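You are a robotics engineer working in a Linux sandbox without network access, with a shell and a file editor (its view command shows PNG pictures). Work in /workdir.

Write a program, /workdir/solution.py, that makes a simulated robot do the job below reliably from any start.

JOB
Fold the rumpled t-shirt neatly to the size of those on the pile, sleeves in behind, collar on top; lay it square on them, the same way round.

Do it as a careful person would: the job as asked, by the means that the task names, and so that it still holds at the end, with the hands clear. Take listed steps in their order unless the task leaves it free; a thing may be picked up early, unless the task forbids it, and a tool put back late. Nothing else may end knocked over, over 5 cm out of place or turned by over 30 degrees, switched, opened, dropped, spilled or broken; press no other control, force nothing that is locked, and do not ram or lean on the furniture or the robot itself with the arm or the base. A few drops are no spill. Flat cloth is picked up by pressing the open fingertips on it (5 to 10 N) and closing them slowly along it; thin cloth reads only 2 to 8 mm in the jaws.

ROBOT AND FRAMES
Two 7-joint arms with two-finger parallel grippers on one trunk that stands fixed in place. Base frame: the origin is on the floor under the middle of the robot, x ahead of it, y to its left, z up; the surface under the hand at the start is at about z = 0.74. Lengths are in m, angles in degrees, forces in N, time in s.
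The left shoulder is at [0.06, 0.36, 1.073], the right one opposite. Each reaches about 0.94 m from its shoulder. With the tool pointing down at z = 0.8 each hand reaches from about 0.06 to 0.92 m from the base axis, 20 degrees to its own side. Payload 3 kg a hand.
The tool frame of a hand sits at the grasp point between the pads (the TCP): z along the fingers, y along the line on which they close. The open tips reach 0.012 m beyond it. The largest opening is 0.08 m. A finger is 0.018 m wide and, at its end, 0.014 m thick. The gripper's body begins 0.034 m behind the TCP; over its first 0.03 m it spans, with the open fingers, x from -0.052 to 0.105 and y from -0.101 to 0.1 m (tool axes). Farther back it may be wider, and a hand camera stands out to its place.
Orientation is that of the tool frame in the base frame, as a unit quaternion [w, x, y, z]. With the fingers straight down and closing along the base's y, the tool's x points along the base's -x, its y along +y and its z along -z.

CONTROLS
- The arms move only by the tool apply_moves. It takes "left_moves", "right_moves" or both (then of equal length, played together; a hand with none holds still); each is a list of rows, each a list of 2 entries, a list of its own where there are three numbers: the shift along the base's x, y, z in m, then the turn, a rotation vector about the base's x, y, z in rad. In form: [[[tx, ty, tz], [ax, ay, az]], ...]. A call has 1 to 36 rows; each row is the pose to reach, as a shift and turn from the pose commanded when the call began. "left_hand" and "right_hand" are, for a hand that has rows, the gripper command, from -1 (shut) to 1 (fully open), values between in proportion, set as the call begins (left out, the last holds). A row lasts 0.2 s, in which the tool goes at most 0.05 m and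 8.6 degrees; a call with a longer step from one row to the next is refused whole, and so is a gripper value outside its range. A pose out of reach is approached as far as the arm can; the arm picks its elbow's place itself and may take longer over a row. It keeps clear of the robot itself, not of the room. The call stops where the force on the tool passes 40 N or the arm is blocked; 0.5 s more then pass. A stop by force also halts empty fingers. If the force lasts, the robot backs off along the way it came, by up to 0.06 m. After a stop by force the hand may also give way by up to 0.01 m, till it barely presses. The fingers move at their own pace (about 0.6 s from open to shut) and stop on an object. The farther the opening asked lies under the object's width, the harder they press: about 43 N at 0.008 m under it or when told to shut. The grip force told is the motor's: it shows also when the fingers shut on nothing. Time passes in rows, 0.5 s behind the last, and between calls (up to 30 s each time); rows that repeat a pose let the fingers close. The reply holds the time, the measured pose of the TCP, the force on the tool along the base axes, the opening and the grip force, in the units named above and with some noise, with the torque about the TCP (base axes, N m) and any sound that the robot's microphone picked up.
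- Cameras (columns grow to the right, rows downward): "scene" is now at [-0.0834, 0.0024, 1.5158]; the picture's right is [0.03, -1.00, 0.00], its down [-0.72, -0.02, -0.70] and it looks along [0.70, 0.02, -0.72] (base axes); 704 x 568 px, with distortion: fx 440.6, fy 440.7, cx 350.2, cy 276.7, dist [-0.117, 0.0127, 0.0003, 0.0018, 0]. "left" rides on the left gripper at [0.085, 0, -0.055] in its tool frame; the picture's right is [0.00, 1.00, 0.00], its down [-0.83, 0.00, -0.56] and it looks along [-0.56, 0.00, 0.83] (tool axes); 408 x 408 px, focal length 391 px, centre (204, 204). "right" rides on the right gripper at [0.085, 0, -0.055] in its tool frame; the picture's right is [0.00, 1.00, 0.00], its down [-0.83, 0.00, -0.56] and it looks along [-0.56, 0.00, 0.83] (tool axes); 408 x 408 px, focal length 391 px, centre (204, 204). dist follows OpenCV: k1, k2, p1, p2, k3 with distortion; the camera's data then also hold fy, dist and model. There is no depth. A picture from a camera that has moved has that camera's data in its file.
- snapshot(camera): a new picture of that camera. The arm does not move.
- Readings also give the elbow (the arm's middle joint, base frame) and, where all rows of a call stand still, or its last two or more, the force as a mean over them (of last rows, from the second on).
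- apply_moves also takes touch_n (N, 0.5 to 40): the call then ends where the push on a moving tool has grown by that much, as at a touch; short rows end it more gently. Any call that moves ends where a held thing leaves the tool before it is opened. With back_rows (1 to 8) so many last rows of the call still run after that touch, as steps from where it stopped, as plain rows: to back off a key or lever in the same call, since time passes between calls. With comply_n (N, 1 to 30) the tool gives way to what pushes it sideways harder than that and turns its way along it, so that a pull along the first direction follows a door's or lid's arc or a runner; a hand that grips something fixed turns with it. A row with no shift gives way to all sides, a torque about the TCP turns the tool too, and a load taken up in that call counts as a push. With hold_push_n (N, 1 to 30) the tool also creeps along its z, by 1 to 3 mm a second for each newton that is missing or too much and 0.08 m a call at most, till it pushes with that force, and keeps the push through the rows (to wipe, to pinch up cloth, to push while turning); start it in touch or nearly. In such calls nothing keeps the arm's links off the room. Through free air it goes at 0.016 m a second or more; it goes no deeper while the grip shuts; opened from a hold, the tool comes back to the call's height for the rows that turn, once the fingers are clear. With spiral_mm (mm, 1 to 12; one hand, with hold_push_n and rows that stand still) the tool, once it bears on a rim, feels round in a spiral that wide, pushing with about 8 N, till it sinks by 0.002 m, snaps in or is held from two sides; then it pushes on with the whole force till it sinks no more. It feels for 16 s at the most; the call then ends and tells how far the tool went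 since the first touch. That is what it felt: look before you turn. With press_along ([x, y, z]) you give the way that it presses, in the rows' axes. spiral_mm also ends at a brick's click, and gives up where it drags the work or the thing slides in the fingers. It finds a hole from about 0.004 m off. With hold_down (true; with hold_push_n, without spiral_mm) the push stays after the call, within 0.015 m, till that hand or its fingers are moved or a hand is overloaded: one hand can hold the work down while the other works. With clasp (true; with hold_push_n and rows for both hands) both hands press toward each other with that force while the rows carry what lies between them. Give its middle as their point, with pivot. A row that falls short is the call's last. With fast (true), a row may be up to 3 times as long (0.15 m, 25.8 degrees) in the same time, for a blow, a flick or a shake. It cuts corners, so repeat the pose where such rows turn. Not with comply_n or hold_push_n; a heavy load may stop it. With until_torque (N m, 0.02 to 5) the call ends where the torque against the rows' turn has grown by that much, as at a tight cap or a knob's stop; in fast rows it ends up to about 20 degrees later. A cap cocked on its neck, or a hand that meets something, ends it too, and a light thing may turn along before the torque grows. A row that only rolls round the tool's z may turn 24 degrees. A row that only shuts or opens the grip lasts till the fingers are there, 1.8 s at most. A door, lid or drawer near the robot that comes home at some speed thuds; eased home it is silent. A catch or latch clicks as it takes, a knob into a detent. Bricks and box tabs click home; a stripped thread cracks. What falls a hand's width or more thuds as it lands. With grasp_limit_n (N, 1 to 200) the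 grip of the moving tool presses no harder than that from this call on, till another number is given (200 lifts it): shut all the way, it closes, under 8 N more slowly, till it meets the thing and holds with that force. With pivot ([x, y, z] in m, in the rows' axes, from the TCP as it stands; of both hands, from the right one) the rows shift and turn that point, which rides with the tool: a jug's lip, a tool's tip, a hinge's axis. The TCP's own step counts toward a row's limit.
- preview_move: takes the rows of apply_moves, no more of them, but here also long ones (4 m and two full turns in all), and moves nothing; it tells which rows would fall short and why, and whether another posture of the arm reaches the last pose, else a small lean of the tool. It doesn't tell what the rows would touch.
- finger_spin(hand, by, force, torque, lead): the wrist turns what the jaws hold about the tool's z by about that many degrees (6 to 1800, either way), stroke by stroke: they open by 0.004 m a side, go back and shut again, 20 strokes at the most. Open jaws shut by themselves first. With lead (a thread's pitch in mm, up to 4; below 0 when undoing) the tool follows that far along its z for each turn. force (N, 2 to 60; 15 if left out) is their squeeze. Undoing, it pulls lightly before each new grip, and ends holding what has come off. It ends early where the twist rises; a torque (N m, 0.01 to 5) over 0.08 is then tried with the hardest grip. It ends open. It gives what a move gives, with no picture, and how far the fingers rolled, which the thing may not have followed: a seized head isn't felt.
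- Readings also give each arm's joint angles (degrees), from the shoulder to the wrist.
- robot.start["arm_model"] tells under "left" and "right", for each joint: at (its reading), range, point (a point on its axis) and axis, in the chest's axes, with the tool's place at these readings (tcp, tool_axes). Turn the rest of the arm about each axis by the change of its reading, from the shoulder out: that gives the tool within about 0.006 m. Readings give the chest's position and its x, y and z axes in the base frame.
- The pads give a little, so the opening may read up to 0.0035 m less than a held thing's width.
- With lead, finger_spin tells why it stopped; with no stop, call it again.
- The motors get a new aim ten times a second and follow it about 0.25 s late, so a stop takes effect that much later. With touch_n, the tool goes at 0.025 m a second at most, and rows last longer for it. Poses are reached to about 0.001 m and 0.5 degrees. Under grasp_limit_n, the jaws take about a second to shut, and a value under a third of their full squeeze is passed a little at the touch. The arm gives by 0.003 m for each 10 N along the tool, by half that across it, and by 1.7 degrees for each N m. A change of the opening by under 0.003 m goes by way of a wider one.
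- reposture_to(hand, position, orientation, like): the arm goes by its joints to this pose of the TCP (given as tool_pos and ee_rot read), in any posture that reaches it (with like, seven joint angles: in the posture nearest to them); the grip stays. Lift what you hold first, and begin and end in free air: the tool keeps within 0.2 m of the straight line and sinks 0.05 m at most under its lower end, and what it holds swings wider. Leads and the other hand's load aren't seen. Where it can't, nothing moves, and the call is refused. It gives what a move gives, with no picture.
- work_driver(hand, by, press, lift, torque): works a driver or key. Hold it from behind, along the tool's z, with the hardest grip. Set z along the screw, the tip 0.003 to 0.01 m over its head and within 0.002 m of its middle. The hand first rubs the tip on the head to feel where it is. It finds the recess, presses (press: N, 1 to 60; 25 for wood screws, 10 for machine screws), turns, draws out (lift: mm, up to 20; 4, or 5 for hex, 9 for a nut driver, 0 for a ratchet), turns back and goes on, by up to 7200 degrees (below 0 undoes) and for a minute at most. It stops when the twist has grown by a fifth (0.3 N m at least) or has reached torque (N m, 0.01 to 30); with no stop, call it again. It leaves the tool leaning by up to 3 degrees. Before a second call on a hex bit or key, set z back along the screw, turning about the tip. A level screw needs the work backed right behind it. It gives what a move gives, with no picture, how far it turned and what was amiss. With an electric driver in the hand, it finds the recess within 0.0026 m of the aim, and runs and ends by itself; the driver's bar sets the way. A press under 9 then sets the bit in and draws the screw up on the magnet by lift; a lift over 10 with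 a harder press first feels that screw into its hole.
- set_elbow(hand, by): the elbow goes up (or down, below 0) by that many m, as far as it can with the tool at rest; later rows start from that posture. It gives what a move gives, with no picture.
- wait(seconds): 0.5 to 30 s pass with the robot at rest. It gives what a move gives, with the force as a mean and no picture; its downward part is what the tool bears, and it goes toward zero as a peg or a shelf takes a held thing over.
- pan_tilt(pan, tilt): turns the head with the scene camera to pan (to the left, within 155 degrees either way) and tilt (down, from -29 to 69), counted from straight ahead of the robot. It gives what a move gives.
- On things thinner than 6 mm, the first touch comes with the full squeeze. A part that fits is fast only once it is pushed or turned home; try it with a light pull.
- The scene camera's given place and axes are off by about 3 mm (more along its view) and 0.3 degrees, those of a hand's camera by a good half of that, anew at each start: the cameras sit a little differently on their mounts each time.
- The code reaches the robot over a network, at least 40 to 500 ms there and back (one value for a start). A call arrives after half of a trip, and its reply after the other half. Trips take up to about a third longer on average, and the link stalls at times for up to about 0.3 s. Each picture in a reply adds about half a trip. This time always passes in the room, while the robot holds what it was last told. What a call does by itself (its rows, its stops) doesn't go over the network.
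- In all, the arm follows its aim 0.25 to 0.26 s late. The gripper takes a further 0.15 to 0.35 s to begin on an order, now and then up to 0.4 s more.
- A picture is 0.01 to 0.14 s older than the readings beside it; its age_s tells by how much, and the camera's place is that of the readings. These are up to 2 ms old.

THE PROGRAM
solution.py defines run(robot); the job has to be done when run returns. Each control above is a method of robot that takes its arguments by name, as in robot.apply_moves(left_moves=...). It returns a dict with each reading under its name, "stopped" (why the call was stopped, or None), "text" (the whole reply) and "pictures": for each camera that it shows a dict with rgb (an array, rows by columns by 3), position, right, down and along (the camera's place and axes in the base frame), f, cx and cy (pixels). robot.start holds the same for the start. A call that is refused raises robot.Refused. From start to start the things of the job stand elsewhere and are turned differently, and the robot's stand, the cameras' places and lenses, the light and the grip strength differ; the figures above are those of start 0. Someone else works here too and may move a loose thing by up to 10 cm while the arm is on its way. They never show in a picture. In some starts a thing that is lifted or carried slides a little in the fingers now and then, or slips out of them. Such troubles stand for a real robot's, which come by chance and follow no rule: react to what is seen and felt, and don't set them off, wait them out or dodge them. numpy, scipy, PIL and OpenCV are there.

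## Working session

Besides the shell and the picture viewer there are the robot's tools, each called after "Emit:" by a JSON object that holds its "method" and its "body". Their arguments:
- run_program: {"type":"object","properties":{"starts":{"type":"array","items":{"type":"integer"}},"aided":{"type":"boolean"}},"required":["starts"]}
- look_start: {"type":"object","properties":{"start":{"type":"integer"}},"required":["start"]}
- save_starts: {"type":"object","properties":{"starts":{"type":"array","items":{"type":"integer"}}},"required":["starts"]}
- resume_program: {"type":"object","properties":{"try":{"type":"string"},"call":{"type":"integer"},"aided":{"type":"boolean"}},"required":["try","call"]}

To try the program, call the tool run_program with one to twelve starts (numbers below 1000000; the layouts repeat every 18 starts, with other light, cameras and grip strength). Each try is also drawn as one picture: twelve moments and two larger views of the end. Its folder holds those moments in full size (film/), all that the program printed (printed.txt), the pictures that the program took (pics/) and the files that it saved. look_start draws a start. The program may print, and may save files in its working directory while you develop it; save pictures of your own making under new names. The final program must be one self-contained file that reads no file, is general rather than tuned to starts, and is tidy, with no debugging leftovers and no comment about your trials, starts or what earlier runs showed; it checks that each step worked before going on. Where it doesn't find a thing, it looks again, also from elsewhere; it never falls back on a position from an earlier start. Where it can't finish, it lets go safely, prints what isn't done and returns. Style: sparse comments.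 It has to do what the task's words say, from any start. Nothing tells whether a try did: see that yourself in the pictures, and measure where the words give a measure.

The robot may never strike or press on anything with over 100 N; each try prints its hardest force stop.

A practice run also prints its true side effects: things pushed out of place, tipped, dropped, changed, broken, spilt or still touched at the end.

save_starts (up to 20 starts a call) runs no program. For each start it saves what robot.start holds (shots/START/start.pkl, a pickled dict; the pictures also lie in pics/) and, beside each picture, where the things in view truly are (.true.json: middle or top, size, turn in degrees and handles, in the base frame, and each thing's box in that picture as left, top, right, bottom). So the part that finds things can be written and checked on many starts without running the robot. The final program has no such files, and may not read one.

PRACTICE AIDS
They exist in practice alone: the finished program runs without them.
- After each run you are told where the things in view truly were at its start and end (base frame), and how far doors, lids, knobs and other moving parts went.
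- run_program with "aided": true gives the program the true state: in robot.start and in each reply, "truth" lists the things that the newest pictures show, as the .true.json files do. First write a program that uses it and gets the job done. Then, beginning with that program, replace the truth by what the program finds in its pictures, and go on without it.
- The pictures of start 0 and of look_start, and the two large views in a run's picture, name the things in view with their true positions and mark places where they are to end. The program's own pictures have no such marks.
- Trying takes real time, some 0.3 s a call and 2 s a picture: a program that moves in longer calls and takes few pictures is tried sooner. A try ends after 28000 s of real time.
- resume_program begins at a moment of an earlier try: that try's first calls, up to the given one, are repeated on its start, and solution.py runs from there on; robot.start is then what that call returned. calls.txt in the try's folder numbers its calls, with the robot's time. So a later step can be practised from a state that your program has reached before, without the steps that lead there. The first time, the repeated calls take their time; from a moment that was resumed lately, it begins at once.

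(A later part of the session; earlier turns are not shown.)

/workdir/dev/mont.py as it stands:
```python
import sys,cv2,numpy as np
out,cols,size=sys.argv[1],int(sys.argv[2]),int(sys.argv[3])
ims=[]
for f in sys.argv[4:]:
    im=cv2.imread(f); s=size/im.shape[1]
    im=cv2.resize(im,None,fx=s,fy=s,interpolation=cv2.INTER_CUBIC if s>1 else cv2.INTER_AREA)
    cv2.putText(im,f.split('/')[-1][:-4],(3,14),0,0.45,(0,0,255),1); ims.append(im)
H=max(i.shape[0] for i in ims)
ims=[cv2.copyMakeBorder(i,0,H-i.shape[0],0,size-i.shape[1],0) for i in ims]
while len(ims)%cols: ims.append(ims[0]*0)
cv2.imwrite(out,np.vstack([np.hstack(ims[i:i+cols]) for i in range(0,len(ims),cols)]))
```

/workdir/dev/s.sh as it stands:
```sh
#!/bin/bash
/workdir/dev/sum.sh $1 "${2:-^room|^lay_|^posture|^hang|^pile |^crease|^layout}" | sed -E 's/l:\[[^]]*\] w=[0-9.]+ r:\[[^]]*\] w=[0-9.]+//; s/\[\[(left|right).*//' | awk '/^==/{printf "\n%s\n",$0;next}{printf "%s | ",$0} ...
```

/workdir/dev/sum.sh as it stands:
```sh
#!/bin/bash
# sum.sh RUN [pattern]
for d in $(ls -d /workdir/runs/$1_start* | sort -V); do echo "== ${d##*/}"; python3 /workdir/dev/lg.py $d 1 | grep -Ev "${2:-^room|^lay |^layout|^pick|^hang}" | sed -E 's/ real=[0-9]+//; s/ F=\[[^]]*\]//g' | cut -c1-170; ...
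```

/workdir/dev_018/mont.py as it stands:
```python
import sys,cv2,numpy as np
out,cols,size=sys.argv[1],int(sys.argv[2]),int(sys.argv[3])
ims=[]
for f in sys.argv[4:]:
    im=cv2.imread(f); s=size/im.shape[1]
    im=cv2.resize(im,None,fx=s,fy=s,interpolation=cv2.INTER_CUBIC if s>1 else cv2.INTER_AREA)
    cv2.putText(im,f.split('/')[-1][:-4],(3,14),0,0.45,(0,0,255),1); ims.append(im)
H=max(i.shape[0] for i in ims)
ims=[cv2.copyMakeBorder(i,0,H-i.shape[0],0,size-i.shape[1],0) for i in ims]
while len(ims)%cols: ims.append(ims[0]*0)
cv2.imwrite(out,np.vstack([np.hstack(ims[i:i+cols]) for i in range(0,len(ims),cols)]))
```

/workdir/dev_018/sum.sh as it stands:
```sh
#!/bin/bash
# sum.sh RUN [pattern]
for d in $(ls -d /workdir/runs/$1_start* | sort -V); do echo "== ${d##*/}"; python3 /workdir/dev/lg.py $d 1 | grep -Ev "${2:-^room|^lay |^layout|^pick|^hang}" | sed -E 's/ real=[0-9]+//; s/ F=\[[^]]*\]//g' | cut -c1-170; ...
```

```bash
cd /workdir; dev/s.sh 020 '^room|^lay_|^posture|^hang|^pile |^crease|^layout|^check|^STEP (turn|swivel|carry)'; f=""; for s in 72 74 77 83; do f="$f $(ls runs/020_start$s/d*_top_*.png | sed -n 2p) $(ls runs/020_start$s/d*slid*.png | sed -n 2p) $(ls runs/020_start$s/d*_top_*.png | sed -n 3p) $(ls runs/020_start$s/d*_top_*.png | tail -1)"; done; python3 dev/mont.py /tmp/m.png 4 360 $f
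```

```text
== 020_start72
STEP ends | STEP edge 1.261 0.332 0.45 | STEP edge -2.323 0.37 0.4 | STEP crease 0.001 | package 0.192 0.214 90.88 0.039 | package 0.192 0.213 -178.053 0.04 | TROUBLE the fingers shut on nothing | package 0.192 0.214 -178.237 0.039 | TROUBLE the fingers shut on nothing | package 0.191 0.213 -176.994 0.039 | TROUBLE the fingers shut on nothing | STEP ends | 
== 020_start73
STEP ends | STEP ends | TROUBLE the cloth slipped out of a hand | STEP ends | STEP edge 1.608 0.306 0.45 | STEP edge 0.75 0.32 0.45 | STEP edge -2.052 0.37 0.4 | 
== 020_start74
STEP ends | STEP edge 1.218 0.313 0.45 | STEP crease 0.057 | package 0.184 0.216 -90.683 0.038 | package 0.189 0.216 -175.955 0.039 | pick force 1 | way [20,0.02] | FINAL 0.027 (-0.012+0.026j) 47.952 [0.013,0.007,0.002,0.048] 0.877 1.077 [is not square,stands out over the others] | STEP square (0.013-0.025j) -47.952 | pick press 4 | FINAL 0.028 (0.001+0.01j) 28.601 [0.003,0.003,-0.004,0.035] 0.629 0.229 [is creased,is not square,stands out over the others] | STEP square (-0.001-0.01j) -28.601 | FINAL 0.031 (-0.003+0.009j) 27.339 [0.002,0.001,-0.005,0.029] 0.496 0.258 [is creased,is not square,stands out over the others] | STEP square (0.003-0.009j) -27.339 | FINAL 0.033 (-0.003+0.008j) 28.026 [0.0,0.001,-0.007,0.028] 0.476 0.184 [is creased,is not square,stands out over the others] | STEP take off is creased and is not square and stands out over the others | TROUBLE the trailing tip is out of reach | 
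== 020_start75
STEP ends | STEP edge 1.266 0.324 0.45 | STEP edge -2.002 0.37 0.4 | STEP crease 0.001 | package 0.184 0.213 88.332 0.038 | package 0.178 0.219 179.513 0.038 | pick force 1 | way [20,0.02] | FINAL 0.024 (-0.017+0.038j) 48.868 [0.016,0.002,-0.003,0.051] 0.88 1.137 [is not square,stands out over the others] | STEP square (0.017-0.038j) -48.868 | pick press 2 | FINAL 0.024 (-0+0.011j) 22.721 [-0.003,0.017,0.003,0.03] 0.703 0.368 [is creased,is not square,stands out over the others] | STEP square -0.011j -22.721 | FINAL 0.024 (-0.001+0.009j) 23.014 [-0.003,0.017,-0.0,0.03] 0.652 0.209 [is creased,is not square,stands out over the others] | STEP square (0.001-0.009j) -23.014 | FINAL 0.026 (0.001-0.011j) -11.189 [-0.003,0.021,0.001,0.026] 0.584 0.118 [is creased,is not square,stands out over the others] | STEP take off is creased and is not square and stands out over the others | TROUBLE the trailing tip is out of reach | 
== 020_start77
STEP ends | STEP edge 1.981 0.328 0.45 | STEP crease 1.013 | package 0.181 0.213 -91.305 0.037 | package 0.182 0.219 -176.397 0.037 | pick force 1 | way [20,0.02] | FINAL 0.031 (-0.007+0.008j) 16.634 [0.016,0.004,-0.007,0.026] 0.856 1.102 [is not square,stands out over the others] | STEP square (0.008-0.008j) -16.634 | pick press 4 | FINAL 0.031 (-0.002+0.005j) 10.812 [0.012,0.004,-0.003,0.022] 0.8 0.939 [is not square] | STEP square (0.002-0.005j) -10.812 | FINAL 0.032 (-0.001+0.002j) 7.739 [0.008,0.002,-0.005,0.018] 0.788 0.921 [is not square] | STEP square (0.001-0.002j) -7.739 | FINAL 0.031 (-0+0.002j) 7.378 [0.008,0.002,-0.005,0.018] 0.783 0.895 [is not square] | STEP take off is not square | TROUBLE the trailing tip is out of reach | 
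== 020_start80
STEP ends | STEP edge 0.816 0.306 0.45 | STEP edge -1.983 0.37 0.4 | STEP crease 0.0 | package 0.188 0.216 87.764 0.04 | package 0.183 0.219 -179.959 0.039 | pick force 1 | way [20,0.02] | FINAL 0.03 (-0.01+0.03j) 17.972 [0.018,-0.001,-0.007,0.029] 0.873 1.124 [is not square,stands out over the others] | STEP square (0.01-0.029j) -17.972 | pick press 2 | FINAL 0.032 (-0.003+0.015j) 11.817 [0.014,0.003,-0.004,0.023] 0.832 1.055 [is not square] | STEP square (0.004-0.015j) -11.817 | FINAL 0.031 (-0.003+0.015j) 11.837 [0.014,0.003,-0.003,0.024] 0.837 1.057 [is not square] | STEP square (0.004-0.015j) -11.837 | FINAL 0.032 (-0.002+0.01j) 9.063 [0.012,0.003,-0.004,0.021] 0.82 1.009 [is not square] | STEP take off is not square | TROUBLE the trailing tip is out of reach | 
== 020_start81
STEP ends | STEP edge 2.195 0.328 0.45 | STEP edge 2.163 0.37 0.4 | STEP edge -2.411 0.37 0.4 | STEP crease 0.0 | [147] apply t=256.9 ['left hand out of reach,approached as far as the arm can: row 20 (row 20: the arm would meet the other arm; short by 0.004 m and 1.0 degrees)'] l:[0. | package 0.189 0.213 -90.985 0.039 | package 0.182 0.219 -176.963 0.039 | pick force 0 | way [25,0.0] | FINAL 0.03 (0.003-0.002j) 23.04 [0.01,0.022,0.016,0.018] 0.847 1.084 [is not square,stands out over the others] | STEP square (-0.003+0.002j) -23.04 | pick press 2 | FINAL 0.03 (0.001+0j) 20.462 [0.01,0.022,0.016,0.018] 0.755 0.698 [is not square,stands out over the others] | STEP square (-0.001-0j) -20.462 | FINAL 0.03 (0.001-0.001j) 19.315 [0.01,0.02,0.016,0.018] 0.721 0.532 [is not square] | STEP square (-0.001+0.001j) -19.315 | FINAL 0.03 (0.001-0.001j) 19.283 [0.01,0.02,0.015,0.018] 0.71 0.468 [is creased,is not square] | STEP take off is creased and is not square | TROUBLE the trailing tip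 is out of reach | 
== 020_start83
STEP ends | STEP edge 1.362 0.307 0.45 | [52] apply t=75.5 stopped in row 1 (right hand): passed its limit   | STEP edge 0.7 0.37 0.4 | STEP edge -2.322 0.37 0.4 | STEP crease 0.0 | package 0.187 0.215 -88.72 0.04 | package 0.189 0.216 -178.829 0.04 | pick force 1 | way [25,0.04] | FINAL 0.033 (-0.015+0.039j) 24.116 [0.022,-0.006,-0.006,0.052] 0.815 0.999 [is not square,stands out over the others] | STEP square (0.016-0.038j) -24.116 | pick press 2 | TROUBLE the fingertips met nothing | FINAL 0.031 (-0.015+0.04j) 24.652 [0.023,-0.007,-0.005,0.054] 0.809 0.995 [is not square,stands out over the others] | STEP square (0.016-0.04j) -24.652 | FINAL 0.032 (-0.01+0.03j) 40.823 [0.013,-0.005,-0.001,0.047] 0.749 0.652 [is not square,stands out over the others] | STEP square (0.011-0.029j) -40.823 | FINAL 0.036 (-0.016+0.031j) 62.817 [0.005,-0.007,0.0,0.034] 0.625 0.208 [is creased,is not square,stands out over the others] | STEP square (0.016-0.031j) -62.817 | STEP take off does not lie print up | TROUBLE the trailing tip is out of reach | 
== 020_start84
STEP ends | STEP edge 1.465 0.306 0.45 | STEP crease 0.03 | package 0.182 0.216 -90.596 0.039 | package 0.184 0.216 -177.341 0.04 | pick force 0 | way [0,0.0] | FINAL 0.026 (0.008-0.016j) -5.856 [-0.005,0.028,0.001,0.024] 0.835 1.035 [is not square,stands out over the others] | STEP square (-0.008+0.016j) 5.856 | pick press 4 | FINAL 0.026 (-0.001+0.01j) 27.817 [-0.005,0.027,-0.001,0.025] 0.769 1.049 [is not square,stands out over the others] | STEP square (0.001-0.01j) -27.817 | FINAL 0.026 (0.006-0.015j) -9.921 [-0.005,0.025,0.003,0.017] 0.717 0.715 [is creased,is not square,stands out over the others] | STEP square (-0.006+0.015j) 9.921 | FINAL 0.026 (0.006-0.009j) -5.782 [-0.005,0.025,-0.001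,0.019] 0.734 0.911 [stands out over the others] | STEP take off stands out over the others | 
== 020_start89
STEP ends | [33] apply t=54.8 stopped in row 1 (right hand): passed its limit   | STEP edge 4.572 0.288 0.435 | STEP edge -1.138 0.37 0.4 | STEP edge -1.11 0.37 0.4 | STEP edge 6.419 0.306 0.45 | STEP ends | 
== 020_start99
STEP ends | STEP edge 2.81 0.306 0.45 | TROUBLE the fingers shut on nothing | STEP edge 3.232 0.306 0.45 | TROUBLE the fingers shut on nothing | STEP edge 3.575 0.306 0.45 | STEP edge 0.726 0.37 0.4 | STEP edge -2.015 0.374 0.4 | STEP crease 0.001 | STEP edge 0.434 0.315 0.45 | 
== 020_start101
STEP ends | STEP edge 1.247 0.306 0.45 | STEP crease 0.023 | package 0.181 0.218 -90.644 0.038 | package 0.185 0.217 -178.57 0.039 | pick force 1 | way [25,0.04] | FINAL 0.028 (-0.011+0.036j) 24.248 [0.018,-0.006,-0.001,0.05] 0.846 1.06 [is not square,stands out over the others] | STEP square (0.012-0.035j) -24.248 | pick press 4 | FINAL 0.029 (-0.006+0.027j) 39.576 [0.012,-0.005,0.003,0.042] 0.753 0.695 [is not square,stands out over the others] | STEP square (0.007-0.027j) -39.576 | FINAL 0.031 (-0.009+0.023j) 47.95 [0.003,0.0,0.001,0.036] 0.568 0.161 [is creased,is not square,stands out over the others] | STEP square (0.01-0.023j) -47.95 | STEP take off does not lie print up | TROUBLE the trailing tip is out of reach | 
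```

View /tmp/m.png

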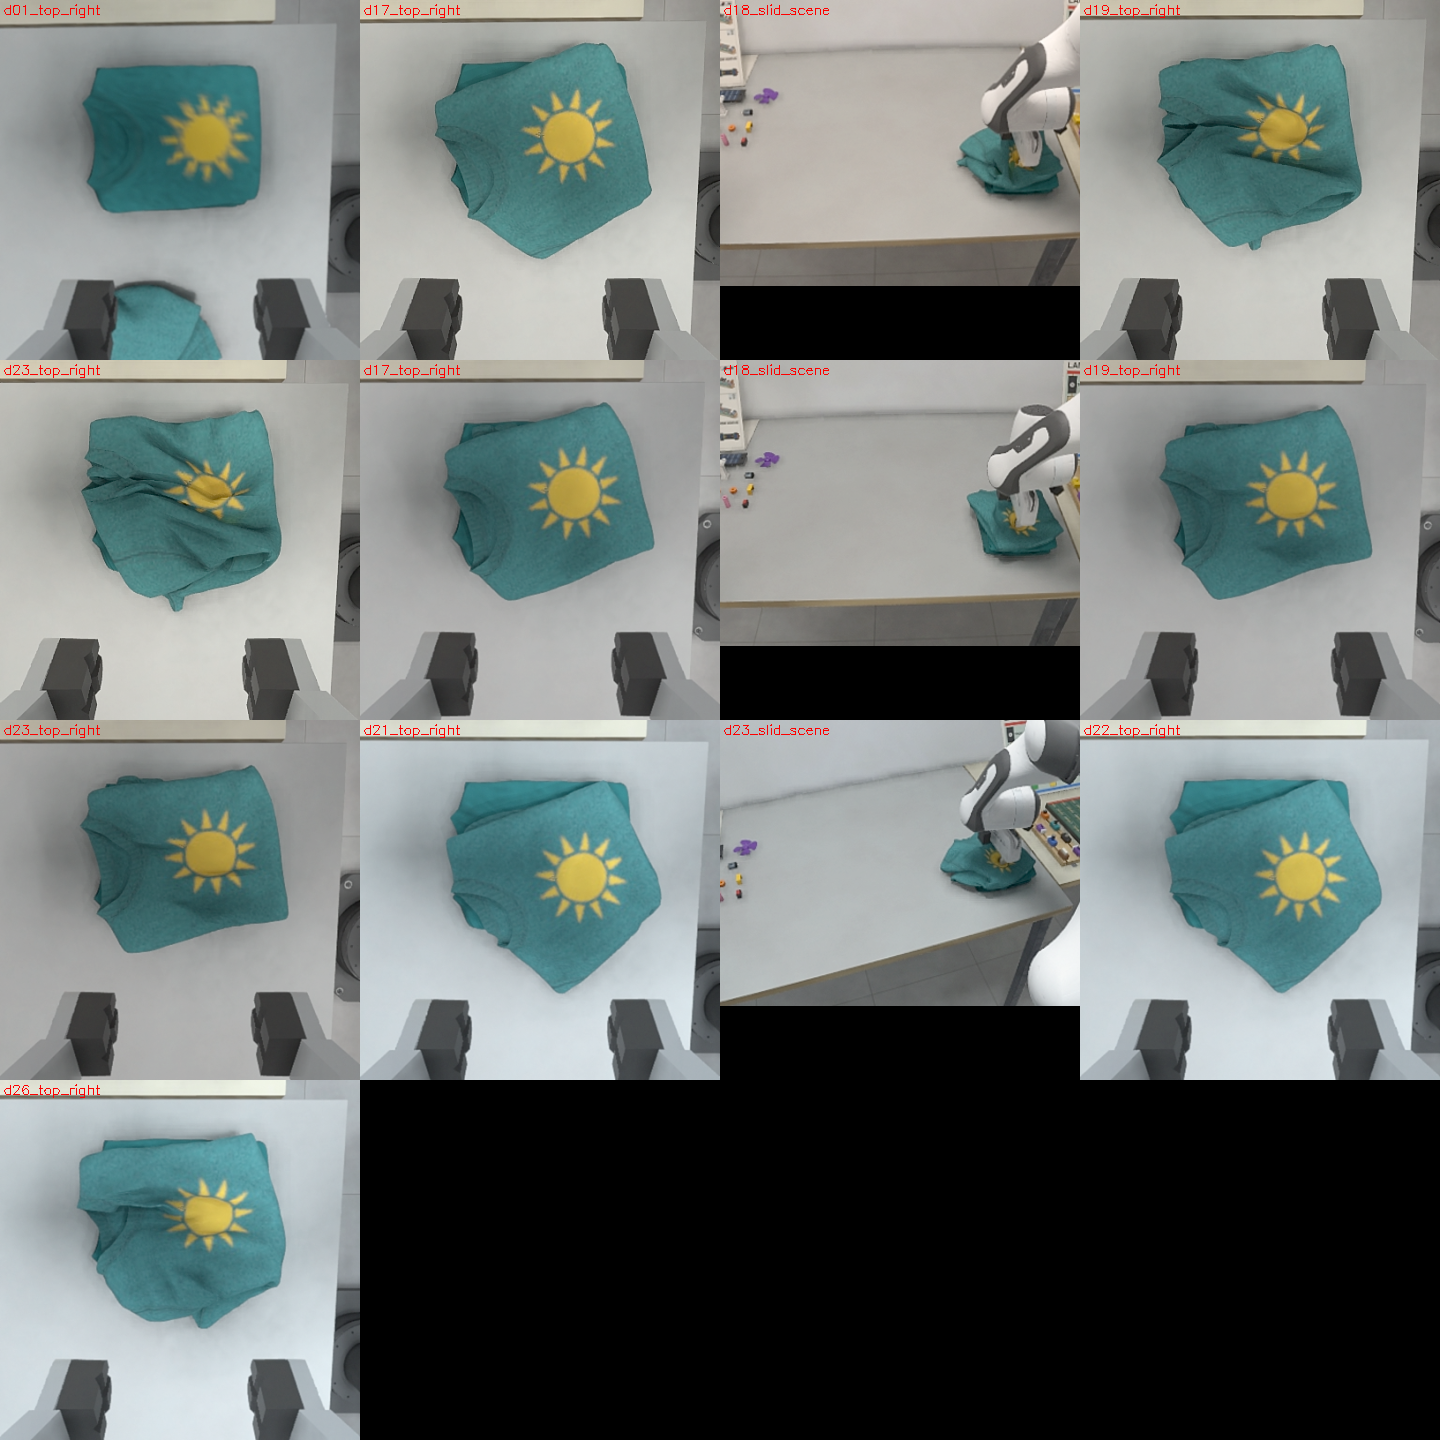

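```bash
cd /workdir; f=""; for s in 74 75 77 80 81 83 84 101; do f="$f $(ls runs/020_start$s/d*_top_*.png | sed -n 2p)"; done; f="$f $(ls runs/020_start72/d*package*.png | sed -n 2,5p)";  python3 dev/mont.py /tmp/m.png 4 360 $f; for s in 020_start72 020_start99 019_start66; do echo == $s; grep -B4 "shut on nothing" runs/$s/log.txt | sed -E 's/ real=[0-9]+//; s/ e=\[[^]]*\]//g' | grep -v "^--" | cut -c1-200 | head -15; done
```

```text
== 020_start72
drift right (-0.002+0.002j) 0.005 0.028
[160] apply t=292.5   l:[0.651, 0.077, 0.768] w=41.7 F=[-0.2, -0.5, 1.2] r:[0.652, -0.076, 0.769] w=41.8 F=[-0.5, -0.1, 1.0]
[161] apply t=294.6   l:[0.652, 0.077, 0.761] w=41.9 F=[-1.0, 0.1, 4.3] r:[0.652, -0.074, 0.761] w=41.8 F=[-1.0, -1.8, 4.0]
[162] apply t=297.0   l:[0.652, 0.077, 0.761] w=0.1 F=[-2.0, 1.0, 7.3] r:[0.652, -0.074, 0.761] w=3.9 F=[0.7, -0.6, 6.8]
TROUBLE the fingers shut on nothing
drift right (-0.002+0.002j) 0.009 0.032
[176] apply t=314.8   l:[0.648, 0.074, 0.766] w=41.8 F=[0.2, -0.1, -0.3] r:[0.65, -0.076, 0.769] w=41.8 F=[-0.2, -0.4, -0.4]
[177] apply t=316.8   l:[0.648, 0.074, 0.761] w=41.8 F=[-0.3, 0.0, 4.9] r:[0.65, -0.074, 0.761] w=41.8 F=[0.4, -1.5, 5.4]
[178] apply t=319.4   l:[0.648, 0.072, 0.761] w=0.1 F=[-1.3, 0.0, 6.0] r:[0.65, -0.073, 0.761] w=3.9 F=[-0.8, -1.2, 6.3]
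TROUBLE the fingers shut on nothing
drift right (-0.002+0.002j) 0.011 0.03
[192] apply t=337.2   l:[0.643, 0.079, 0.768] w=41.6 F=[1.1, -0.2, 0.7] r:[0.648, -0.075, 0.768] w=41.7 F=[-0.8, -0.7, 0.2]
[193] apply t=339.2   l:[0.644, 0.079, 0.761] w=42.0 F=[-1.4, 1.1, 4.6] r:[0.648, -0.073, 0.76] w=42.0 F=[-1.3, -0.3, 5.9]
[194] apply t=341.6   l:[0.644, 0.079, 0.761] w=0.1 F=[0.0, 0.8, 5.4] r:[0.648, -0.073, 0.76] w=3.1 F=[-0.4, -1.1, 5.9]
TROUBLE the fingers shut on nothing
== 020_start99
drift right 0j 0.018 0.018
[50] apply t=79.6   l:[0.479, 0.046, 0.767] w=41.6 F=[-0.3, -0.7, -0.2] r:[0.684, -0.15, 0.767] w=41.6 F=[1.2, 1.0, 0.8]
[51] apply t=81.4   l:[0.48, 0.046, 0.754] w=41.6 F=[-1.2, 0.5, 5.2] r:[0.685, -0.149, 0.761] w=41.6 F=[0.6, -0.8, 5.0]
[52] apply t=83.7   l:[0.48, 0.046, 0.755] w=2.4 F=[1.5, 1.1, 7.9] r:[0.685, -0.149, 0.761] w=0.1 F=[1.4, 1.0, 6.0]
TROUBLE the fingers shut on nothing
drift right 0j 0.016 0.016
[65] apply t=98.7   l:[0.481, 0.048, 0.768] w=41.6 F=[1.0, -0.2, 0.2] r:[0.688, -0.152, 0.768] w=41.8 F=[-0.7, 0.0, -0.3]
[66] apply t=100.5   l:[0.481, 0.048, 0.755] w=41.7 F=[-1.0, 0.4, 4.4] r:[0.689, -0.152, 0.761] w=41.7 F=[-0.9, -0.8, 5.9]
[67] apply t=102.9   l:[0.482, 0.048, 0.755] w=3.3 F=[-0.4, 2.1, 8.2] r:[0.689, -0.151, 0.761] w=0.2 F=[1.0, 0.1, 6.2]
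TROUBLE the fingers shut on nothing
== 019_start66
drift right 0.002j 0.009 0.022
[220] apply t=359.5   l:[0.408, 0.074, 0.768] w=41.8 F=[-0.5, 0.4, 1.0] r:[0.417, -0.065, 0.769] w=41.9 F=[-0.1, -0.5, 1.1]
[221] apply t=361.3   l:[0.408, 0.072, 0.759] w=41.4 F=[0.2, -0.1, 5.2] r:[0.418, -0.064, 0.758] w=41.5 F=[0.0, 0.2, 3.8]
[222] apply t=363.5   l:[0.408, 0.072, 0.759] w=0.0 F=[0.9, -0.1, 6.2] r:[0.419, -0.064, 0.758] w=2.7 F=[-0.5, 0.4, 7.8]
TROUBLE the fingers shut on nothing
drift right 0j 0.014 0.014
[237] apply t=380.9   l:[0.401, 0.071, 0.767] w=41.9 F=[0.4, -0.3, 0.1] r:[0.429, -0.072, 0.767] w=41.6 F=[0.0, 0.0, 0.6]
[238] apply t=382.7   l:[0.402, 0.068, 0.759] w=41.5 F=[-0.3, 0.7, 3.8] r:[0.428, -0.069, 0.758] w=41.4 F=[-0.9, -1.5, 4.7]
[239] apply t=384.9   l:[0.402, 0.068, 0.759] w=0.0 F=[1.0, 0.2, 4.4] r:[0.428, -0.068, 0.758] w=3.8 F=[-1.5, 0.6, 6.7]
TROUBLE the fingers shut on nothing
drift right (0.002+0j) 0.015 0.016
[253] apply t=398.9   l:[0.397, 0.067, 0.767] w=41.7 F=[0.1, 0.7, 0.8] r:[0.435, -0.07, 0.768] w=41.7 F=[-0.7, 0.9, 0.6]
[254] apply t=400.7   l:[0.398, 0.066, 0.758] w=41.5 F=[-1.2, 1.4, 4.9] r:[0.435, -0.068, 0.758] w=41.7 F=[-0.3, -2.0, 3.2]
[255] apply t=407.1   l:[0.399, 0.065, 0.758] w=0.1 F=[0.7, 0.3, 6.5] r:[0.435, -0.067, 0.758] w=3.6 F=[0.3, -0.7, 4.2]
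TROUBLE the fingers shut on nothing
```

View /tmp/m.png

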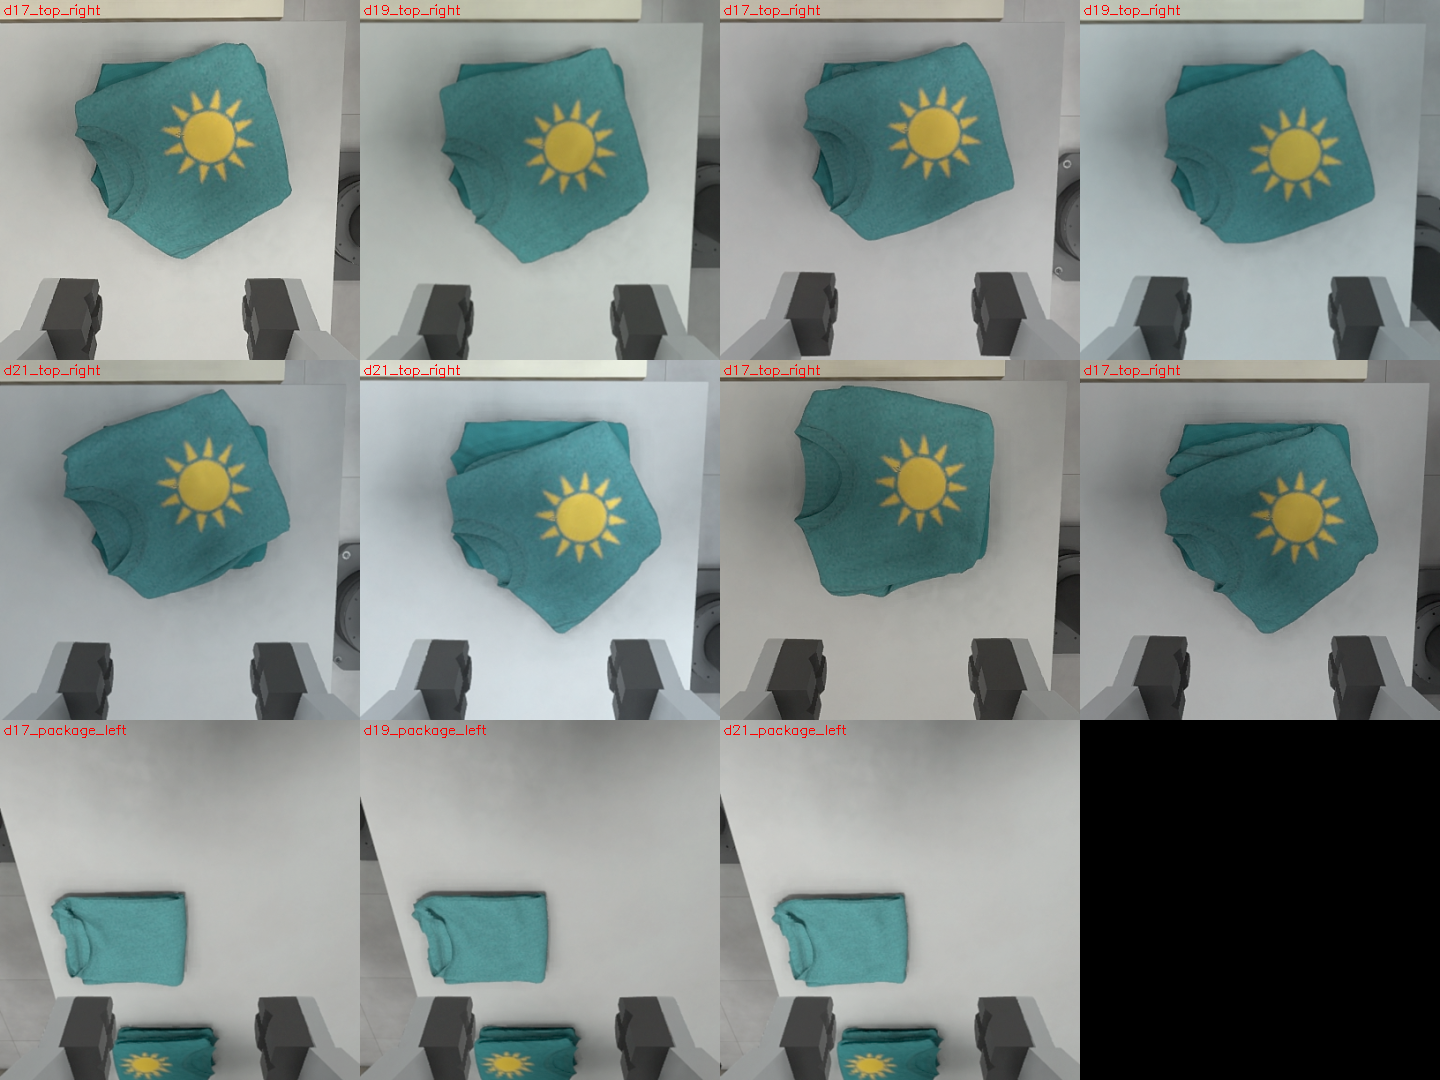

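```bash
cd /workdir; python3 - <<'E'
import cv2,glob,numpy as np
rows=[]
for s in (36,37,39,41,52,53,51,42,47):
    a=[cv2.imread(sorted(glob.glob(f'runs/018_start{s}/d*{t}*.png'))[-1]) for t in ('lifted','over')]
    out=[]
    for im in a:
        b,g,r=[im[...,i].astype(int) for i in range(3)]
        out.append(cv2.resize(im,(510,405),interpolation=cv2.INTER_CUBIC))
    l=out[0][60:330,20:340].copy(); o=out[1][0:270,290:510]
    cv2.putText(l,str(s),(3,18),0,0.6,(0,0,255),2)
    rows.append(np.hstack([l,o]))
cv2.imwrite('/tmp/m.png',np.vstack([np.hstack(rows[i:i+3]) for i in (0,3,6)]))
E
```

```text
(no output)
```

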